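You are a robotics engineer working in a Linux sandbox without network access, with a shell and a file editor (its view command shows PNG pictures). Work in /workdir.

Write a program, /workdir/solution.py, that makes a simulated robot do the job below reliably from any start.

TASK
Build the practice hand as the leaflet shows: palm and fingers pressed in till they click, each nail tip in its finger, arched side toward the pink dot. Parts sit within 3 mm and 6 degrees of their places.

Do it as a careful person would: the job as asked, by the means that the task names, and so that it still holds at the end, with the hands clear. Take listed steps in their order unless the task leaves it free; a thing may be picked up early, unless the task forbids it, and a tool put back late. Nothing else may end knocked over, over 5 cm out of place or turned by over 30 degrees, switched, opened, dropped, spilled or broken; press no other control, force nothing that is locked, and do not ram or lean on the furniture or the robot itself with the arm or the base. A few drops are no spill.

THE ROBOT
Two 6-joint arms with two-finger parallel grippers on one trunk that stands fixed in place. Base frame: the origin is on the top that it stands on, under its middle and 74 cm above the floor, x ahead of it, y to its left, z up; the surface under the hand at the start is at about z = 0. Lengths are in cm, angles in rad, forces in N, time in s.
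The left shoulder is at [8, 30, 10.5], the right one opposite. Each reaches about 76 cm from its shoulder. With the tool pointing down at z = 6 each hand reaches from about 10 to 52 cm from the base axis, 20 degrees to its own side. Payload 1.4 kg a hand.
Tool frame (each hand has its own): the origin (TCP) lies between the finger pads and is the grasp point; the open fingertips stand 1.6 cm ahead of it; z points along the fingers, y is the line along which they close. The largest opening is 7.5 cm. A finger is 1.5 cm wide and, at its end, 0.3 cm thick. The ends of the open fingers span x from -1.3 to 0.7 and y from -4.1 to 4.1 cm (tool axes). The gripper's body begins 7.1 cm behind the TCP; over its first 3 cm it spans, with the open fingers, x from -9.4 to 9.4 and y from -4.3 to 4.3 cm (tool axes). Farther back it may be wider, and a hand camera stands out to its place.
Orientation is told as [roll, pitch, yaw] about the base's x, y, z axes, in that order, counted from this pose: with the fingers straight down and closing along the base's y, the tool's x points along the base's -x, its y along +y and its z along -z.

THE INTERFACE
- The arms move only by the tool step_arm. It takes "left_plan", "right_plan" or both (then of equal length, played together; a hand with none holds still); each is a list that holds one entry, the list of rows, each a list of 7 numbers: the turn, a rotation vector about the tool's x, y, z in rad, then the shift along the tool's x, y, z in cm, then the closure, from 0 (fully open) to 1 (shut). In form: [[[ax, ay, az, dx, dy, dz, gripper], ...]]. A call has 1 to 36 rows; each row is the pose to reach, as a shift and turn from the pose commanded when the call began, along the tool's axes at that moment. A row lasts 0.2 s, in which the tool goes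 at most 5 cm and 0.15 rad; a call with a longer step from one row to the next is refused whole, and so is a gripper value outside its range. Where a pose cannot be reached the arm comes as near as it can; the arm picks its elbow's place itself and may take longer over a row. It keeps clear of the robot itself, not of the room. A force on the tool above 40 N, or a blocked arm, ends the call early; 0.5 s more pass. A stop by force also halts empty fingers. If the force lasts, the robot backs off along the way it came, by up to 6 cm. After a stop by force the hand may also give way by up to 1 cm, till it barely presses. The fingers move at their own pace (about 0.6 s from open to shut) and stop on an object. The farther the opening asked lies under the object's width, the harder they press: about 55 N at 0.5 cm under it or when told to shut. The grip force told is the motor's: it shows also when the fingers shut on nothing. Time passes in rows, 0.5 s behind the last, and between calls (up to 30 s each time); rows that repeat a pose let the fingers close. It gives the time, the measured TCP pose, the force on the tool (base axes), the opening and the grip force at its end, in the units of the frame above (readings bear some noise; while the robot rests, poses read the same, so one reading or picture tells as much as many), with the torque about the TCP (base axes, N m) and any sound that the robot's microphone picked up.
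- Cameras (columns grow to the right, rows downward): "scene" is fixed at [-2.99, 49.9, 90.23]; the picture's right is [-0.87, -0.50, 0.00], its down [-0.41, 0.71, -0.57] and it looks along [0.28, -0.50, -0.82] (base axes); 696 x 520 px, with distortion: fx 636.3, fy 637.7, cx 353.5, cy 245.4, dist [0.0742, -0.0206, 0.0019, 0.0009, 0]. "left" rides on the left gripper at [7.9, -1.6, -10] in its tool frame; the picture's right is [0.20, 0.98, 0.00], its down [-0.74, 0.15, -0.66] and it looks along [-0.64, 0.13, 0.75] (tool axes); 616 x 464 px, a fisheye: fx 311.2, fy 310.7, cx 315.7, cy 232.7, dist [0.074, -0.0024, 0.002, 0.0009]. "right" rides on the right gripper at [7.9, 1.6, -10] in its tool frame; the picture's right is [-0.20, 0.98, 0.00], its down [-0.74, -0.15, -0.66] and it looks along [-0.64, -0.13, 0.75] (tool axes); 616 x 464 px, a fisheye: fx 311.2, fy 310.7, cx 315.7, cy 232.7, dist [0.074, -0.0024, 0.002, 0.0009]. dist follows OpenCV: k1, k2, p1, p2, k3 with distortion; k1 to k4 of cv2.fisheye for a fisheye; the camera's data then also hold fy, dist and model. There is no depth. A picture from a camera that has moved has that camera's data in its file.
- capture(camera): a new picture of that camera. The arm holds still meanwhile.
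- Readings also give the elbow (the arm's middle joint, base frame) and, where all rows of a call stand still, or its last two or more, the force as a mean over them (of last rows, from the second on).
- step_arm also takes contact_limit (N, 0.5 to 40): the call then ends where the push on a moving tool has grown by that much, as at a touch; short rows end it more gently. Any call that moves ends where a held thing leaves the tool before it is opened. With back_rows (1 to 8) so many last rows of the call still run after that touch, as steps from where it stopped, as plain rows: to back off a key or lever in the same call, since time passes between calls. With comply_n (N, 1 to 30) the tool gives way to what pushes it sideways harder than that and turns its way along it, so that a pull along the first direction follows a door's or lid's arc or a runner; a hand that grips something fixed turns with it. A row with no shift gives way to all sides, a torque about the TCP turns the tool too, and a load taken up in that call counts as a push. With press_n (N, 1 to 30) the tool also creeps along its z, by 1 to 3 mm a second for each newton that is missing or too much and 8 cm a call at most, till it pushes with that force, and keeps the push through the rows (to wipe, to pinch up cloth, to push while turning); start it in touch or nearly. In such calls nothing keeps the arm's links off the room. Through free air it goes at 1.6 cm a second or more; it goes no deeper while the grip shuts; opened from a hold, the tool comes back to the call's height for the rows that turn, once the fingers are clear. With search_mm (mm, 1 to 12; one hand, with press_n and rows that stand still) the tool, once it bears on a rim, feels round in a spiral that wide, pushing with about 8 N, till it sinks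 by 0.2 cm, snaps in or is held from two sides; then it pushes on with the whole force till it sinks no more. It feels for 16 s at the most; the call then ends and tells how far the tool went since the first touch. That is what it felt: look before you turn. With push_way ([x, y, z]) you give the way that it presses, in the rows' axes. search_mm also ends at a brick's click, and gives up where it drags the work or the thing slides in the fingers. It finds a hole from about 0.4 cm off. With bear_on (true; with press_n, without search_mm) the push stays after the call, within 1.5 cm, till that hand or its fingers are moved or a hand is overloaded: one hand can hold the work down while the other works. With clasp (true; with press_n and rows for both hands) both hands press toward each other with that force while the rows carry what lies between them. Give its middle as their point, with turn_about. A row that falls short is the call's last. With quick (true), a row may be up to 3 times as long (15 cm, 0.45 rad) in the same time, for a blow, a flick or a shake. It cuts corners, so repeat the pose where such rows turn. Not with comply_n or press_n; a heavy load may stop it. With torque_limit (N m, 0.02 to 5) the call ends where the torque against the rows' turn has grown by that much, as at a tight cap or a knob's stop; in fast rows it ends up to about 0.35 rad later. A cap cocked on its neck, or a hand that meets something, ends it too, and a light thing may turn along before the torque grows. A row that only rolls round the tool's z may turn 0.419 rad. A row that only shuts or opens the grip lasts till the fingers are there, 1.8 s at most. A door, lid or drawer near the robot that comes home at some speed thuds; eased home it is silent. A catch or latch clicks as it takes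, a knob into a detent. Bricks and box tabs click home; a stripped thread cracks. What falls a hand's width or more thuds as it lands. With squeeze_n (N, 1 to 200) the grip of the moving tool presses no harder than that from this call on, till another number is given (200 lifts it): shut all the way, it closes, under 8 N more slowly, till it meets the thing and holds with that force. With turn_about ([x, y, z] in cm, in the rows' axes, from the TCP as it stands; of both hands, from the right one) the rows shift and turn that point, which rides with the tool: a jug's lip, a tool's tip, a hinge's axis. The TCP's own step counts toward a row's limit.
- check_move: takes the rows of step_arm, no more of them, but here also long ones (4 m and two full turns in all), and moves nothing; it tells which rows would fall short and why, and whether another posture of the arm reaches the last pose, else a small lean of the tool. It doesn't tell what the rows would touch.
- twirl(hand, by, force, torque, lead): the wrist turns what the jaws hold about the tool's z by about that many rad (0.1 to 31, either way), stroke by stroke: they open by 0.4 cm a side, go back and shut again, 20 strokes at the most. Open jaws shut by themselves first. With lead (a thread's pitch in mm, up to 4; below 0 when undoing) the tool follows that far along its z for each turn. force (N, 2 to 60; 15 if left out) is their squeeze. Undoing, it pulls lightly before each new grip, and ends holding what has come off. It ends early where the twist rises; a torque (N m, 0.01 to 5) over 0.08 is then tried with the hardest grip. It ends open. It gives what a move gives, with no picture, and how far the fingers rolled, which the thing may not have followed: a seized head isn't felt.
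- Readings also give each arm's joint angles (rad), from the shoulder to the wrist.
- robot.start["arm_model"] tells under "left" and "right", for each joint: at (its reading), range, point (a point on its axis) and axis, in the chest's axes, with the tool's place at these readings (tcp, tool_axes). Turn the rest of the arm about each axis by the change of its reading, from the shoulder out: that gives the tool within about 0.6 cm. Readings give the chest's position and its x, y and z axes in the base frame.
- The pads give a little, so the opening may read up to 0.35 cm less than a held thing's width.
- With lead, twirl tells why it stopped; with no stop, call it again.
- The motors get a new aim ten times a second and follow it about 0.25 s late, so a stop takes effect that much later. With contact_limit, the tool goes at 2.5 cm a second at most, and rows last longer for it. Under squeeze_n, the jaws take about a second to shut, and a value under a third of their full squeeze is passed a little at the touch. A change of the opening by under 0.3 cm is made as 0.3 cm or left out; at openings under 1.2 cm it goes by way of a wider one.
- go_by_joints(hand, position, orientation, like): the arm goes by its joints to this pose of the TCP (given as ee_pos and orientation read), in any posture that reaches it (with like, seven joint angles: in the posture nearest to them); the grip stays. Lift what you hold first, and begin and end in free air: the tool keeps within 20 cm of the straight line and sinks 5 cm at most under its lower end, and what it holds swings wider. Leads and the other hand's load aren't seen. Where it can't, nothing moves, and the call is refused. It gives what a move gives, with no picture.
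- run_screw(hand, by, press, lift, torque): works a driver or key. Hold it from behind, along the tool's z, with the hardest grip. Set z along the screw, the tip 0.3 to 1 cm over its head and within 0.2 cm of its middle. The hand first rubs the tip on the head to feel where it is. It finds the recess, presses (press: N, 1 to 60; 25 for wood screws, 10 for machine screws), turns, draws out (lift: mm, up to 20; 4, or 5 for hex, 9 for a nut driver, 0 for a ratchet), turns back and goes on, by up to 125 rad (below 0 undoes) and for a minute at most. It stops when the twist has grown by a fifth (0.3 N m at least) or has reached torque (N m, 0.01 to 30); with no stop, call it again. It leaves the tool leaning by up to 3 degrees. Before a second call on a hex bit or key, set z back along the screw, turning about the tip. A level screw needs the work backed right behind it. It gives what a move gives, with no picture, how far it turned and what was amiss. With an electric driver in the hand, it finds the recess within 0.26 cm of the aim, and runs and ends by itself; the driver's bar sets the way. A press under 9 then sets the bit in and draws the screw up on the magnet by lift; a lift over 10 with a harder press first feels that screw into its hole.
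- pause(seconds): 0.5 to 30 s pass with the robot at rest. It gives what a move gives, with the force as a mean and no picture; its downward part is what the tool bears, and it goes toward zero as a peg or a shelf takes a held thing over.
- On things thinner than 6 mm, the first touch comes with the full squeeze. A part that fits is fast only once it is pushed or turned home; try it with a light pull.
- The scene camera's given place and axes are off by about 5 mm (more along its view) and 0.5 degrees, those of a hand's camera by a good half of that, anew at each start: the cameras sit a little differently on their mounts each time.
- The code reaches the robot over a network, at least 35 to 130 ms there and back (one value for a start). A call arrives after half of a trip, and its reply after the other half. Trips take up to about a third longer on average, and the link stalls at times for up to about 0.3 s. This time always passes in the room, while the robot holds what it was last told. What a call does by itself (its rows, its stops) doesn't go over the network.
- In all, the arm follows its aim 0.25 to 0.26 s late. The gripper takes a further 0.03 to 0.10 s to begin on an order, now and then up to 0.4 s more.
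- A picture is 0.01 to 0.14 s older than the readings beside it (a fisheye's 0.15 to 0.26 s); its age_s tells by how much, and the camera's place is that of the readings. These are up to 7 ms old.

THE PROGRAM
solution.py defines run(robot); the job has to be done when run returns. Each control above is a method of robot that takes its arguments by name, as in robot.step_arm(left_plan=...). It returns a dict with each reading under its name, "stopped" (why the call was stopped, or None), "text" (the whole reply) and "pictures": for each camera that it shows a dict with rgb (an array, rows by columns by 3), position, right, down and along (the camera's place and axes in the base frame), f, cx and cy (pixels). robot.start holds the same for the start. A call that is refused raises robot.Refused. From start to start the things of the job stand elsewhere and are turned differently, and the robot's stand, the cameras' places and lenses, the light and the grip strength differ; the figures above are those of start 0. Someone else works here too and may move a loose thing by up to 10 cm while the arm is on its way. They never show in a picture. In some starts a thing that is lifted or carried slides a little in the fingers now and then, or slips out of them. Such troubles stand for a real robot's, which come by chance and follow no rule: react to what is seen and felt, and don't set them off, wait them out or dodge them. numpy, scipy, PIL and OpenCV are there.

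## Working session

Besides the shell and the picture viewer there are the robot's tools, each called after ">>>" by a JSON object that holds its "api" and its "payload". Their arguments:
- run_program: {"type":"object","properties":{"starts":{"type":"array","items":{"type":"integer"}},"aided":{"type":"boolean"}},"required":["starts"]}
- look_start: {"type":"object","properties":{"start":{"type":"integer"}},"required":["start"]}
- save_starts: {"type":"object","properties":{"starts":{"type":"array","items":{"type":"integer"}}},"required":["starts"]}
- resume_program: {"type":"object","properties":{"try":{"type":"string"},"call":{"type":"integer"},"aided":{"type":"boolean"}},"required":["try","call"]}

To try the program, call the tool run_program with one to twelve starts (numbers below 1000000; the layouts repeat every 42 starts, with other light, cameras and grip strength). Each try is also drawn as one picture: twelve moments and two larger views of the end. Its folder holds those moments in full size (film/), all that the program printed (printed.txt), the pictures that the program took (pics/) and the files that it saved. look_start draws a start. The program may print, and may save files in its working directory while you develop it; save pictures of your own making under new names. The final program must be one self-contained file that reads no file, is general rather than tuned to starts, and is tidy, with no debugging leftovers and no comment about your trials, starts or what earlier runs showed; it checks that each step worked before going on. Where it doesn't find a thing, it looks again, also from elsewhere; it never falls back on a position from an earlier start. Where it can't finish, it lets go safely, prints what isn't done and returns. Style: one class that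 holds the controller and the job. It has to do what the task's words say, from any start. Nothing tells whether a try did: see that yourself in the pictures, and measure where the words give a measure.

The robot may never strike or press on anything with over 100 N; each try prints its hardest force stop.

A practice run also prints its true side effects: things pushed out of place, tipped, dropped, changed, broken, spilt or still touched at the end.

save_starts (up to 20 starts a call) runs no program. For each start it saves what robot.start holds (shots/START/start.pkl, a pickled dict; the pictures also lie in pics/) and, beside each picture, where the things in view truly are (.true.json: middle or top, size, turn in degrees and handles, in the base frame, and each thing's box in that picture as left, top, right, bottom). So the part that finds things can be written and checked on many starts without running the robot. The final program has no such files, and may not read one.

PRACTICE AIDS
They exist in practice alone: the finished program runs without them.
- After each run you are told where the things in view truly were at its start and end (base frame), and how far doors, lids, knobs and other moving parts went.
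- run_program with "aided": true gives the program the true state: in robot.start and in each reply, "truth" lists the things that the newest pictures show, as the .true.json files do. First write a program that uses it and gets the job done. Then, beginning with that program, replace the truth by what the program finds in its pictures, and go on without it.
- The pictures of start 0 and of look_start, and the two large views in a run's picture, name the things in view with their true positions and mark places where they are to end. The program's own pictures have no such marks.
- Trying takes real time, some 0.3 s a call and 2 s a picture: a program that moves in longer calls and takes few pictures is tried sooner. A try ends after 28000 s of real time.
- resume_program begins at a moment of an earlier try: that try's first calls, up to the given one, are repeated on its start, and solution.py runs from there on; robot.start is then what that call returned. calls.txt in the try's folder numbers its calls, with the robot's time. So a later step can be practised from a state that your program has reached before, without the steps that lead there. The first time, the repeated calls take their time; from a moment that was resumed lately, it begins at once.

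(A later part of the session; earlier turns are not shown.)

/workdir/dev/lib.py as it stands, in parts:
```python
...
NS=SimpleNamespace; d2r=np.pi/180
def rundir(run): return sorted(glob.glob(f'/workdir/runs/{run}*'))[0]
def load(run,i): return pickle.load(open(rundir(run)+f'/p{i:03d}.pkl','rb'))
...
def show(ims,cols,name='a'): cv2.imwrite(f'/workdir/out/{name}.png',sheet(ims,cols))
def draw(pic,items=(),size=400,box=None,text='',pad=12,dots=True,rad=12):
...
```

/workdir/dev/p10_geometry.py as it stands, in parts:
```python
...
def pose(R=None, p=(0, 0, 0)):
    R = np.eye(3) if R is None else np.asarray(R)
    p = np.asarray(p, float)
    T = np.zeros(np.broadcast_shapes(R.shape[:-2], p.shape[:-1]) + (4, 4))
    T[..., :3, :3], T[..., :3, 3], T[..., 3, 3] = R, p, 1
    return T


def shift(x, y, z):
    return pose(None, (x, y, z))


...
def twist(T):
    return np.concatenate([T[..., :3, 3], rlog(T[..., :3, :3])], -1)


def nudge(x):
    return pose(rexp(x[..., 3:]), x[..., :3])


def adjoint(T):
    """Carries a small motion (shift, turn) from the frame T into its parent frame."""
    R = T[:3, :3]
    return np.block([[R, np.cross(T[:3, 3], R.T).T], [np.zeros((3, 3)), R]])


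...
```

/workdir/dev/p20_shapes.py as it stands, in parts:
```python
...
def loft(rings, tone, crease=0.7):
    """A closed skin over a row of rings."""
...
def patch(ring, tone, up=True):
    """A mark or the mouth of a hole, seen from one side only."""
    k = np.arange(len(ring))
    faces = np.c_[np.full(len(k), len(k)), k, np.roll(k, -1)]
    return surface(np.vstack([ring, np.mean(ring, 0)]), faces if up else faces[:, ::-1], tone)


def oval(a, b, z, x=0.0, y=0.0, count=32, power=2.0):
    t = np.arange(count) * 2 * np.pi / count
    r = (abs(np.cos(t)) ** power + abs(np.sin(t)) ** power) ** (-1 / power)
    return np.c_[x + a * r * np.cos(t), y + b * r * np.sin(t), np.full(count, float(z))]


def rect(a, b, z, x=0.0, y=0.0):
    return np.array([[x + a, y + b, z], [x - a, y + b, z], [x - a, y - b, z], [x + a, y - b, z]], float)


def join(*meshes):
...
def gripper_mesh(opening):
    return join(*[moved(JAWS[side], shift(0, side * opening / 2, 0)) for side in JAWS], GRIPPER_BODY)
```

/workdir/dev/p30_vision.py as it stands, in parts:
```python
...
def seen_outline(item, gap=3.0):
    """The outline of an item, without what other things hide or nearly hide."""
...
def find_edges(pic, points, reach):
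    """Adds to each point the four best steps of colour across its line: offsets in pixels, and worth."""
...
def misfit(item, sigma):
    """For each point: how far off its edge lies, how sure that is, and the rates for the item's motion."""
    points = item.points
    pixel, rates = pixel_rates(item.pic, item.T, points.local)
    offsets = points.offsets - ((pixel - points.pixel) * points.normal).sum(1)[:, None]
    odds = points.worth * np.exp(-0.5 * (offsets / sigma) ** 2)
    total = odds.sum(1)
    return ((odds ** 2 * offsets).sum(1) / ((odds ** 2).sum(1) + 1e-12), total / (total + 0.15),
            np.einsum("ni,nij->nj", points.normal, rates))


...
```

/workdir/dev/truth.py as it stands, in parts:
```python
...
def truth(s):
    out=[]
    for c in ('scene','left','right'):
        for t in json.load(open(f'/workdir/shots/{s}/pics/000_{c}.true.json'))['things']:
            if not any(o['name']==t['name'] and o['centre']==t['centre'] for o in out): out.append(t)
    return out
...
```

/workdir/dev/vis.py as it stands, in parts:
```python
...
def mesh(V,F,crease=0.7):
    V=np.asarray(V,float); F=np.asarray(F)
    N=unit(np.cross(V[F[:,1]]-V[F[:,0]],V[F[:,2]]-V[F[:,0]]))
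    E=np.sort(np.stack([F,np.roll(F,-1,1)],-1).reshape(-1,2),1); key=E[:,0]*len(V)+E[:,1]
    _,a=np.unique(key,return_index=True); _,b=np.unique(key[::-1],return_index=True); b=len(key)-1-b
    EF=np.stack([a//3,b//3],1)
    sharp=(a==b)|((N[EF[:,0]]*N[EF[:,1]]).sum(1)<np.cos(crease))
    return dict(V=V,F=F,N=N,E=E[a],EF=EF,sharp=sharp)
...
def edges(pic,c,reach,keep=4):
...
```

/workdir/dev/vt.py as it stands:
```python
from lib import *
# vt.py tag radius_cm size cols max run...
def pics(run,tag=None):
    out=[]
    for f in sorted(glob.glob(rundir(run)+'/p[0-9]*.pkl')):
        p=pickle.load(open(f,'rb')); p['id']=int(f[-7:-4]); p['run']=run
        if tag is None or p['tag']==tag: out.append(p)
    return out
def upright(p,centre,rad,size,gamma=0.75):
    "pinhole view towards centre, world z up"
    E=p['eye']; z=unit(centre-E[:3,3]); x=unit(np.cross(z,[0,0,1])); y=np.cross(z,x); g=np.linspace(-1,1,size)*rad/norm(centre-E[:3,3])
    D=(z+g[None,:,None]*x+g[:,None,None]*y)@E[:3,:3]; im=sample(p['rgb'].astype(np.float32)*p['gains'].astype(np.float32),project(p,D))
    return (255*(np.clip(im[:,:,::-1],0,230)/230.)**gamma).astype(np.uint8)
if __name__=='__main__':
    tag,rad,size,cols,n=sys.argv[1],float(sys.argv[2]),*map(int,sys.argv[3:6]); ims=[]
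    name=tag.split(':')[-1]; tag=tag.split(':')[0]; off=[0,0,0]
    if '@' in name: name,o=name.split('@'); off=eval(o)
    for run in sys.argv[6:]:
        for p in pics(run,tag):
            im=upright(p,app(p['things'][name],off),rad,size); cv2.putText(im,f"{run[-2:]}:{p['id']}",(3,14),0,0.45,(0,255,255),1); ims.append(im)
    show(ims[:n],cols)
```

View /workdir/out/a.png

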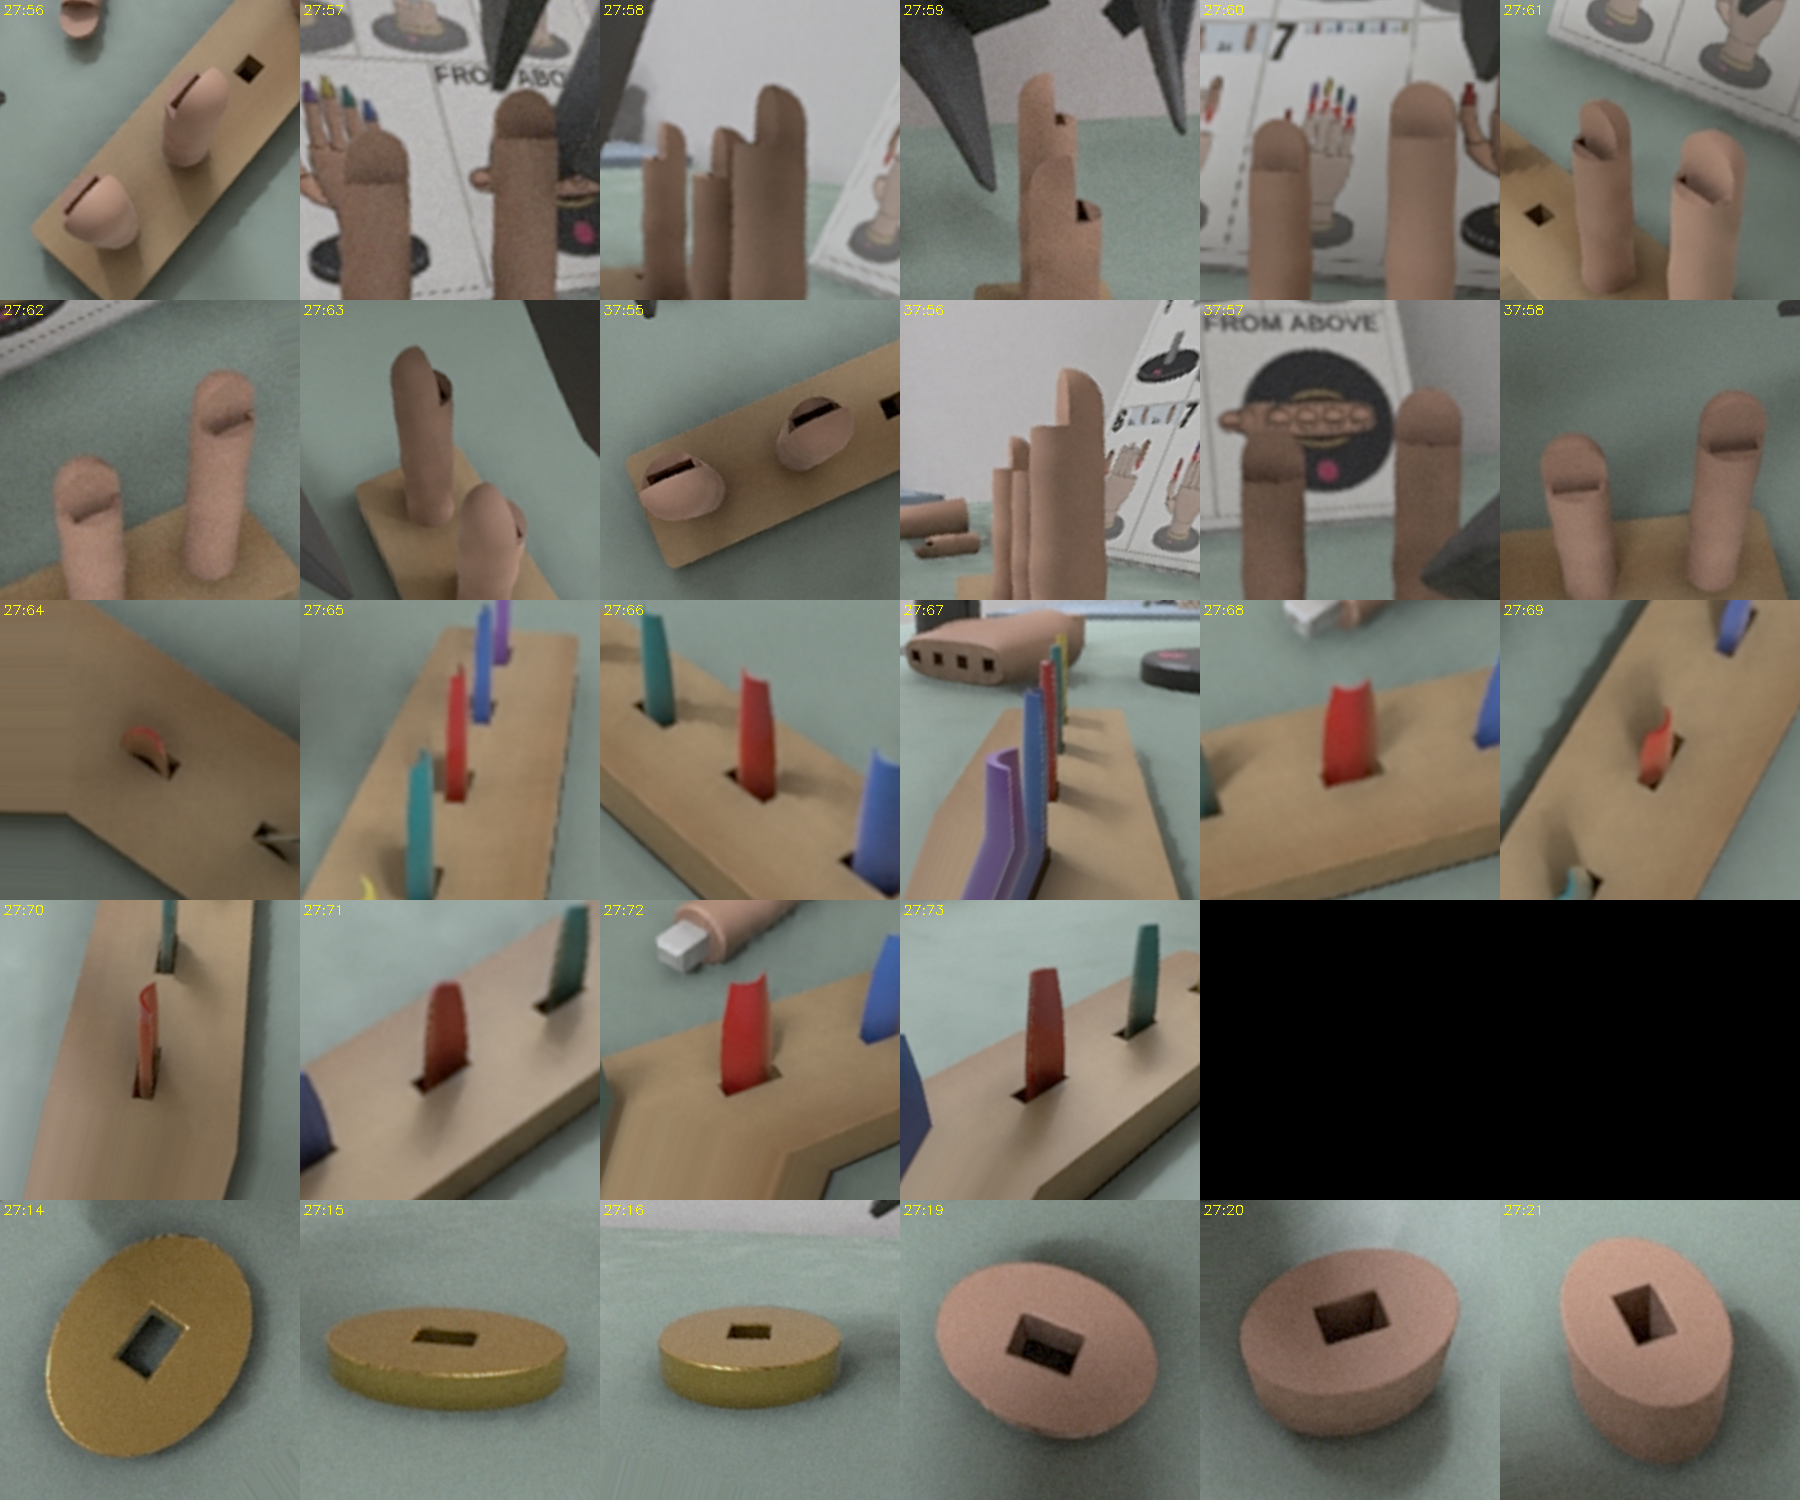

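```bash
cd /workdir/dev; cat > sf.py <<'EOF'
from vt import *
def prep(p):
    p['soft']=cv2.GaussianBlur(p['rgb'].astype(np.float32),(0,0),0.6)*p['gains'].astype(np.float32); p['balls']=np.zeros((0,4)); p['eye0']=p['eye'].copy(); return p
def flat(par): return [(k,i) for k,v in par.items() for i in np.ndindex(np.shape(v))]
def bump(par,k,i,d):
    v=np.array(par[k],float); v[i]+=d; return dict(par,**{k:v if v.ndim else float(v)})
def shape_fit(make,par,views,poses,rounds=(8,6,4,3,2,2),prior=0.3,fixed=lambda k,i:False,smooth=None,eye=(0.1,0.005)):
    """make(par)->{mesh name:mesh}; views: [(pic,[(mesh name,pose key,use)])]; poses: key->NS(T,sd(6))"""
    names=[(k,i) for k,i in flat(par) if not fixed(k,i)]; p0=dict(par); keys=list(poses)
    for q in poses.values(): q.T0=getattr(q,'T0',q.T.copy())
    nv=len(views); s0=6*(nv+len(keys)); size=s0+len(names)
    for reach in rounds:
        M=make(par); dM=[make(bump(par,k,i,1e-3)) for k,i in names]; obs=[]
        dV={n:np.stack([(D[n].corners-M[n].corners)*1e3 for D in dM],-1) if names else np.zeros((len(M[n].corners),3,0)) for n in M}
        for v,(p,bodies) in enumerate(views):
            p['items']=[NS(mesh=M[m],T=inv(p['eye'])@poses[k].T,pic=p,key=k,m=m,v=v,use=u) for m,k,u in bodies]+[NS(mesh=gripper_mesh(p['arms'][p['name']]['opening']),T=inv(p['mount']),use=0,pic=None)]
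            for it in p['items']:
                if not it.use: continue
                it.points=P=seen_outline(it,2.0)
                if len(P.point)<3: continue
                find_edges(p,P,reach); E=it.mesh.edges[P.edge]; it.dX=dV[it.m][E[:,0]]*(1-P.share[...,None])+dV[it.m][E[:,1]]*P.share[...,None]; obs.append(it)
        for sigma in np.geomspace(reach/2,max(reach/6,0.5),4):
            H=np.zeros((size,size)); b=np.zeros(size); R=[];W=[]
            def pr(s,T0,T,sd): w=1/(np.array(sd)+1e-6)**2; H[s,s]+=np.diag(w); b[s]-=w*twist(inv(T0)@T)
            for v,(p,_) in enumerate(views): pr(slice(6*v,6*v+6),p['eye0'],p['eye'],[eye[0]]*3+[eye[1]]*3)
            for j,k in enumerate(keys): pr(slice(6*(nv+j),6*(nv+j)+6),poses[k].T0,poses[k].T,poses[k].sd)
            for j,(k,i) in enumerate(names): w=1/(prior(k,i) if callable(prior) else prior)**2; H[s0+j,s0+j]+=w; b[s0+j]-=(np.array(par[k])[i]-np.array(p0[k])[i])*w
            for it in obs:
                it.T=inv(it.pic['eye'])@poses[it.key].T; r,w,J=misfit(it,sigma); R.append(r); W.append(w); j=nv+keys.index(it.key)
                idx=np.r_[6*it.v:6*it.v+6,6*j:6*j+6,s0:size]; J=np.hstack([-J@adjoint(inv(it.T)),J,np.einsum('ni,nij->nj',J[:,:3],it.dX)]); w=w/(1.5*sigma)**2
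                H[np.ix_(idx,idx)]+=J.T@(J*w[:,None]); b[idx]+=J.T@(w*r)
            x=np.linalg.solve(H,b)
            for v,(p,_) in enumerate(views): p['eye']=p['eye']@nudge(x[6*v:6*v+6])
            for j,k in enumerate(keys): poses[k].T=poses[k].T@nudge(x[6*(nv+j):6*(nv+j)+6])
            for j,(k,i) in enumerate(names): par=bump(par,k,i,x[s0+j])
            for it in obs: it.points.local=it.points.local+it.dX@x[s0:]; it.T=inv(it.pic['eye'])@poses[it.key].T
        R=np.concatenate(R);W=np.concatenate(W)
    print('rms',np.sqrt((W*R*R).sum()/W.sum()).round(3),'w',W.mean().round(3))
    return par,obs
def report(par):
    for k,v in par.items(): print(k,'=',np.round(v,3).tolist())
def truth_pose(run,name,tilt=0,centre=(0,0,0),k=0):
    t=[t for t in pickle.load(open(rundir(run)+'/truth.pkl','rb')) if t['name']==name][k]
    return pose(rz(t['yaw']*d2r)@rx(tilt*d2r),t['centre'])@shift(*-np.array(centre,float))
RUNS=['014_start27','014_start37']
EOF
cat > m_palm.py <<'EOF'
from sf import *
def make(p):
    body=loft([oval(a,b,z,count=40,power=w*5) for z,(a,b,w) in zip((0,0.8,1.8,3,4.2,5.5,6.8,8),p['body'])],SKIN)
    stub=loft([oval(a,b,z,x,count=20) for z,(x,a,b) in zip((p['z0'],1.3,2.2,3.2,4.2,p['zt']),p['stub'])],SKIN,1.0)
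    holes=[patch(rect(*p['hole'],8.01,x),SKIN) for x in p['xs']]+[patch(rect(*p['thole'],p['zt']+.01,p['tx']),SKIN),patch(rect(*p['whole'],-.01),SKIN,False)]
    return dict(palm=join(body,stub,*holes))
par=dict(body=[[2.8,2,.4],[3.0,1.9,.42],[3.5,1.8,.45],[4,1.65,.5],[4.3,1.5,.55],[4.45,1.35,.6],[4.5,1.2,.7],[4.5,1.05,.8]],z0=0.6,zt=5.0,
 stub=[[-2.8,.6,.6],[-3.5,1.1,1.1],[-4.4,1.3,1.2],[-5.2,1.3,1.2],[-5.9,1.2,1.1],[-6.0,1.0,1.0]],hole=[.55,.45],xs=[-3.3,-1.1,1.1,3.3],thole=[.55,.45],tx=-6.0,whole=[.85,.55])
poses={r:NS(T=truth_pose(r,'palm',94,(-1.3,0,4)),sd=[.3]*3+[.03]*3) for r in RUNS}
views=[(prep(p),[('palm',r,1)]) for r in RUNS for p in pics(r,'palm')]
fx=lambda k,i:(k=='body' and i[0]==0)
_,obs=shape_fit(make,par,views,poses,(10,8),fixed=lambda k,i:True)
par,obs=shape_fit(make,par,views,poses,(10,8,8,6,6,4,3,2,2),fixed=fx,prior=0.2); report(par)
for r in RUNS: print(poses[r].T[2],twist(inv(poses[r].T0)@poses[r].T))
show([draw(v[0],obs,440) for v in views[::2][:12]],4); pickle.dump(par,open('palm.pkl','wb'))
EOF
python m_palm.py
```

```text
rms 1.013 w 0.703
rms 0.324 w 0.753
body = [[2.8, 2.0, 0.4], [2.988, 1.931, 0.43], [3.539, 1.851, 0.474], [3.987, 1.78, 0.52], [4.293, 1.684, 0.583], [4.426, 1.586, 0.636], [4.522, 1.47, 0.719], [4.389, 1.105, 0.783]]
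z0 = 0.562
zt = 4.202
stub = [[-2.414, 0.567, 0.719], [-3.309, 1.357, 1.381], [-4.649, 1.335, 1.49], [-5.577, 1.328, 1.349], [-5.996, 1.126, 1.114], [-6.01, 1.147, 1.121]]
hole = [0.477, 0.374]
xs = [-3.306, -1.097, 1.11, 3.315]
thole = [0.478, 0.374]
tx = -6.003
whole = [0.827, 0.529]
[ 0.002  0.997 -0.082  2.016] [-0.047  0.043  0.083  0.012 -0.002  0.002]
[ 0.     0.996 -0.085  2.04 ] [-0.113  0.06  -0.019  0.016  0.005 -0.   ]
```

View /workdir/out/a.png

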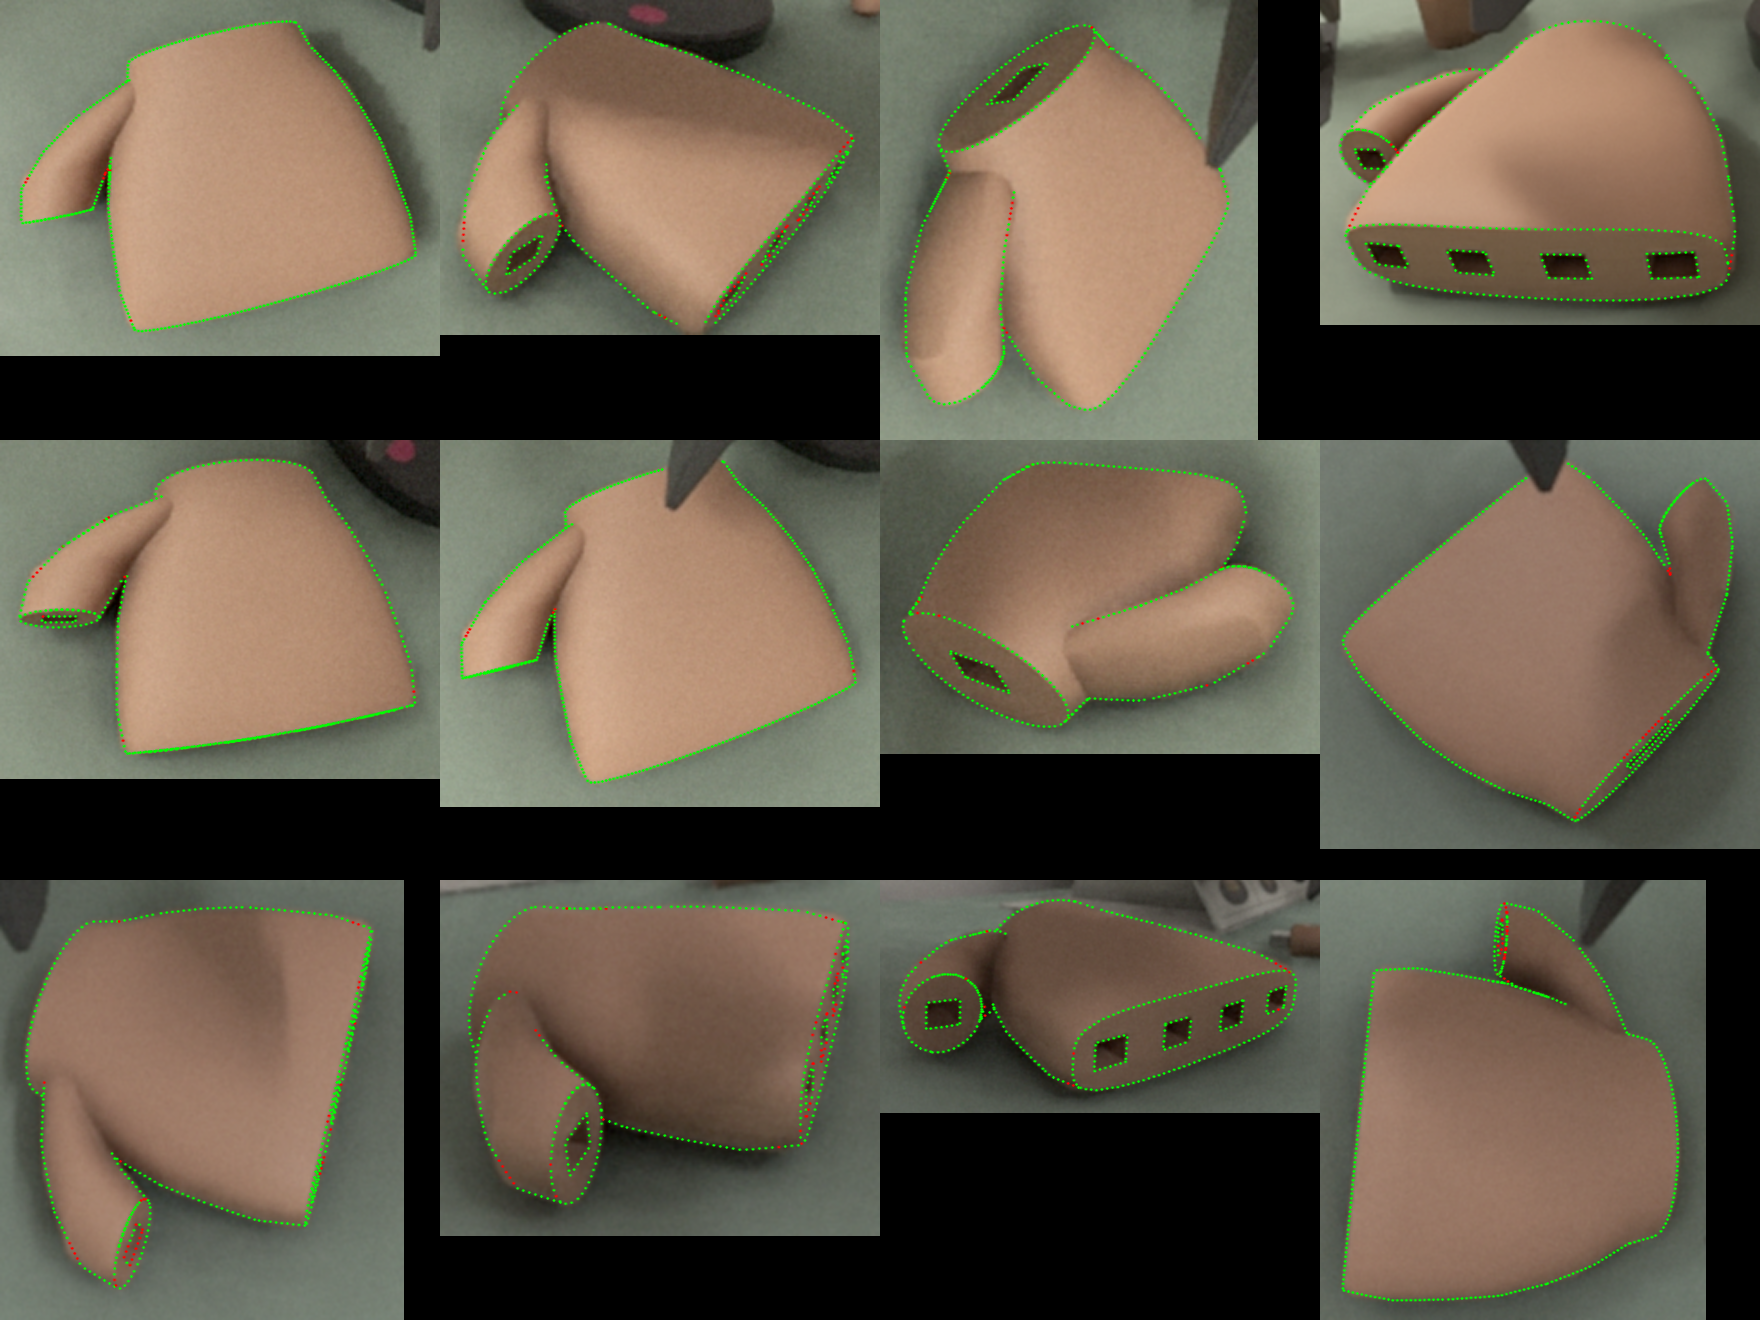

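```bash
cd /workdir; ls; ls dev; wc -l dev/*.py
```

```text
dev
out
pics
runs
shots
solution.py
start0
__pycache__
a1.py
a2.py
build.py
c1.py
cams.pkl
col.py
ctl.py
dev.py
e1.py
e2.py
e3.py
f1.py
f2.py
g1.py
g2.py
k0.py
kin.py
kin_old.py
leaf.py
lib.py
m_palm.py
mock.py
models.py
p10_geometry.py
p20_shapes.py
p25_parts.py
p30_vision.py
p40_space.py
p50_control.py
p55_look.py
palm.pkl
s1.py
sf.py
sheet.py
t1.py
truth.py
vis.py
vs.py
vt.py
vz.py
    9 dev/a1.py
   25 dev/a2.py
    4 dev/build.py
   16 dev/c1.py
   27 dev/col.py
   42 dev/ctl.py
   42 dev/dev.py
   28 dev/e1.py
   14 dev/e2.py
   17 dev/e3.py
   17 dev/f1.py
   16 dev/f2.py
   11 dev/g1.py
   32 dev/g2.py
   20 dev/k0.py
    5 dev/kin.py
   67 dev/kin_old.py
   17 dev/leaf.py
   29 dev/lib.py
   15 dev/m_palm.py
   24 dev/mock.py
   14 dev/models.py
  237 dev/p10_geometry.py
   80 dev/p20_shapes.py
   10 dev/p25_parts.py
  195 dev/p30_vision.py
  138 dev/p40_space.py
  302 dev/p50_control.py
   53 dev/p55_look.py
   21 dev/s1.py
   45 dev/sf.py
   18 dev/sheet.py
   13 dev/t1.py
   17 dev/truth.py
  192 dev/vis.py
   14 dev/vs.py
   21 dev/vt.py
   13 dev/vz.py
 1860 total
```

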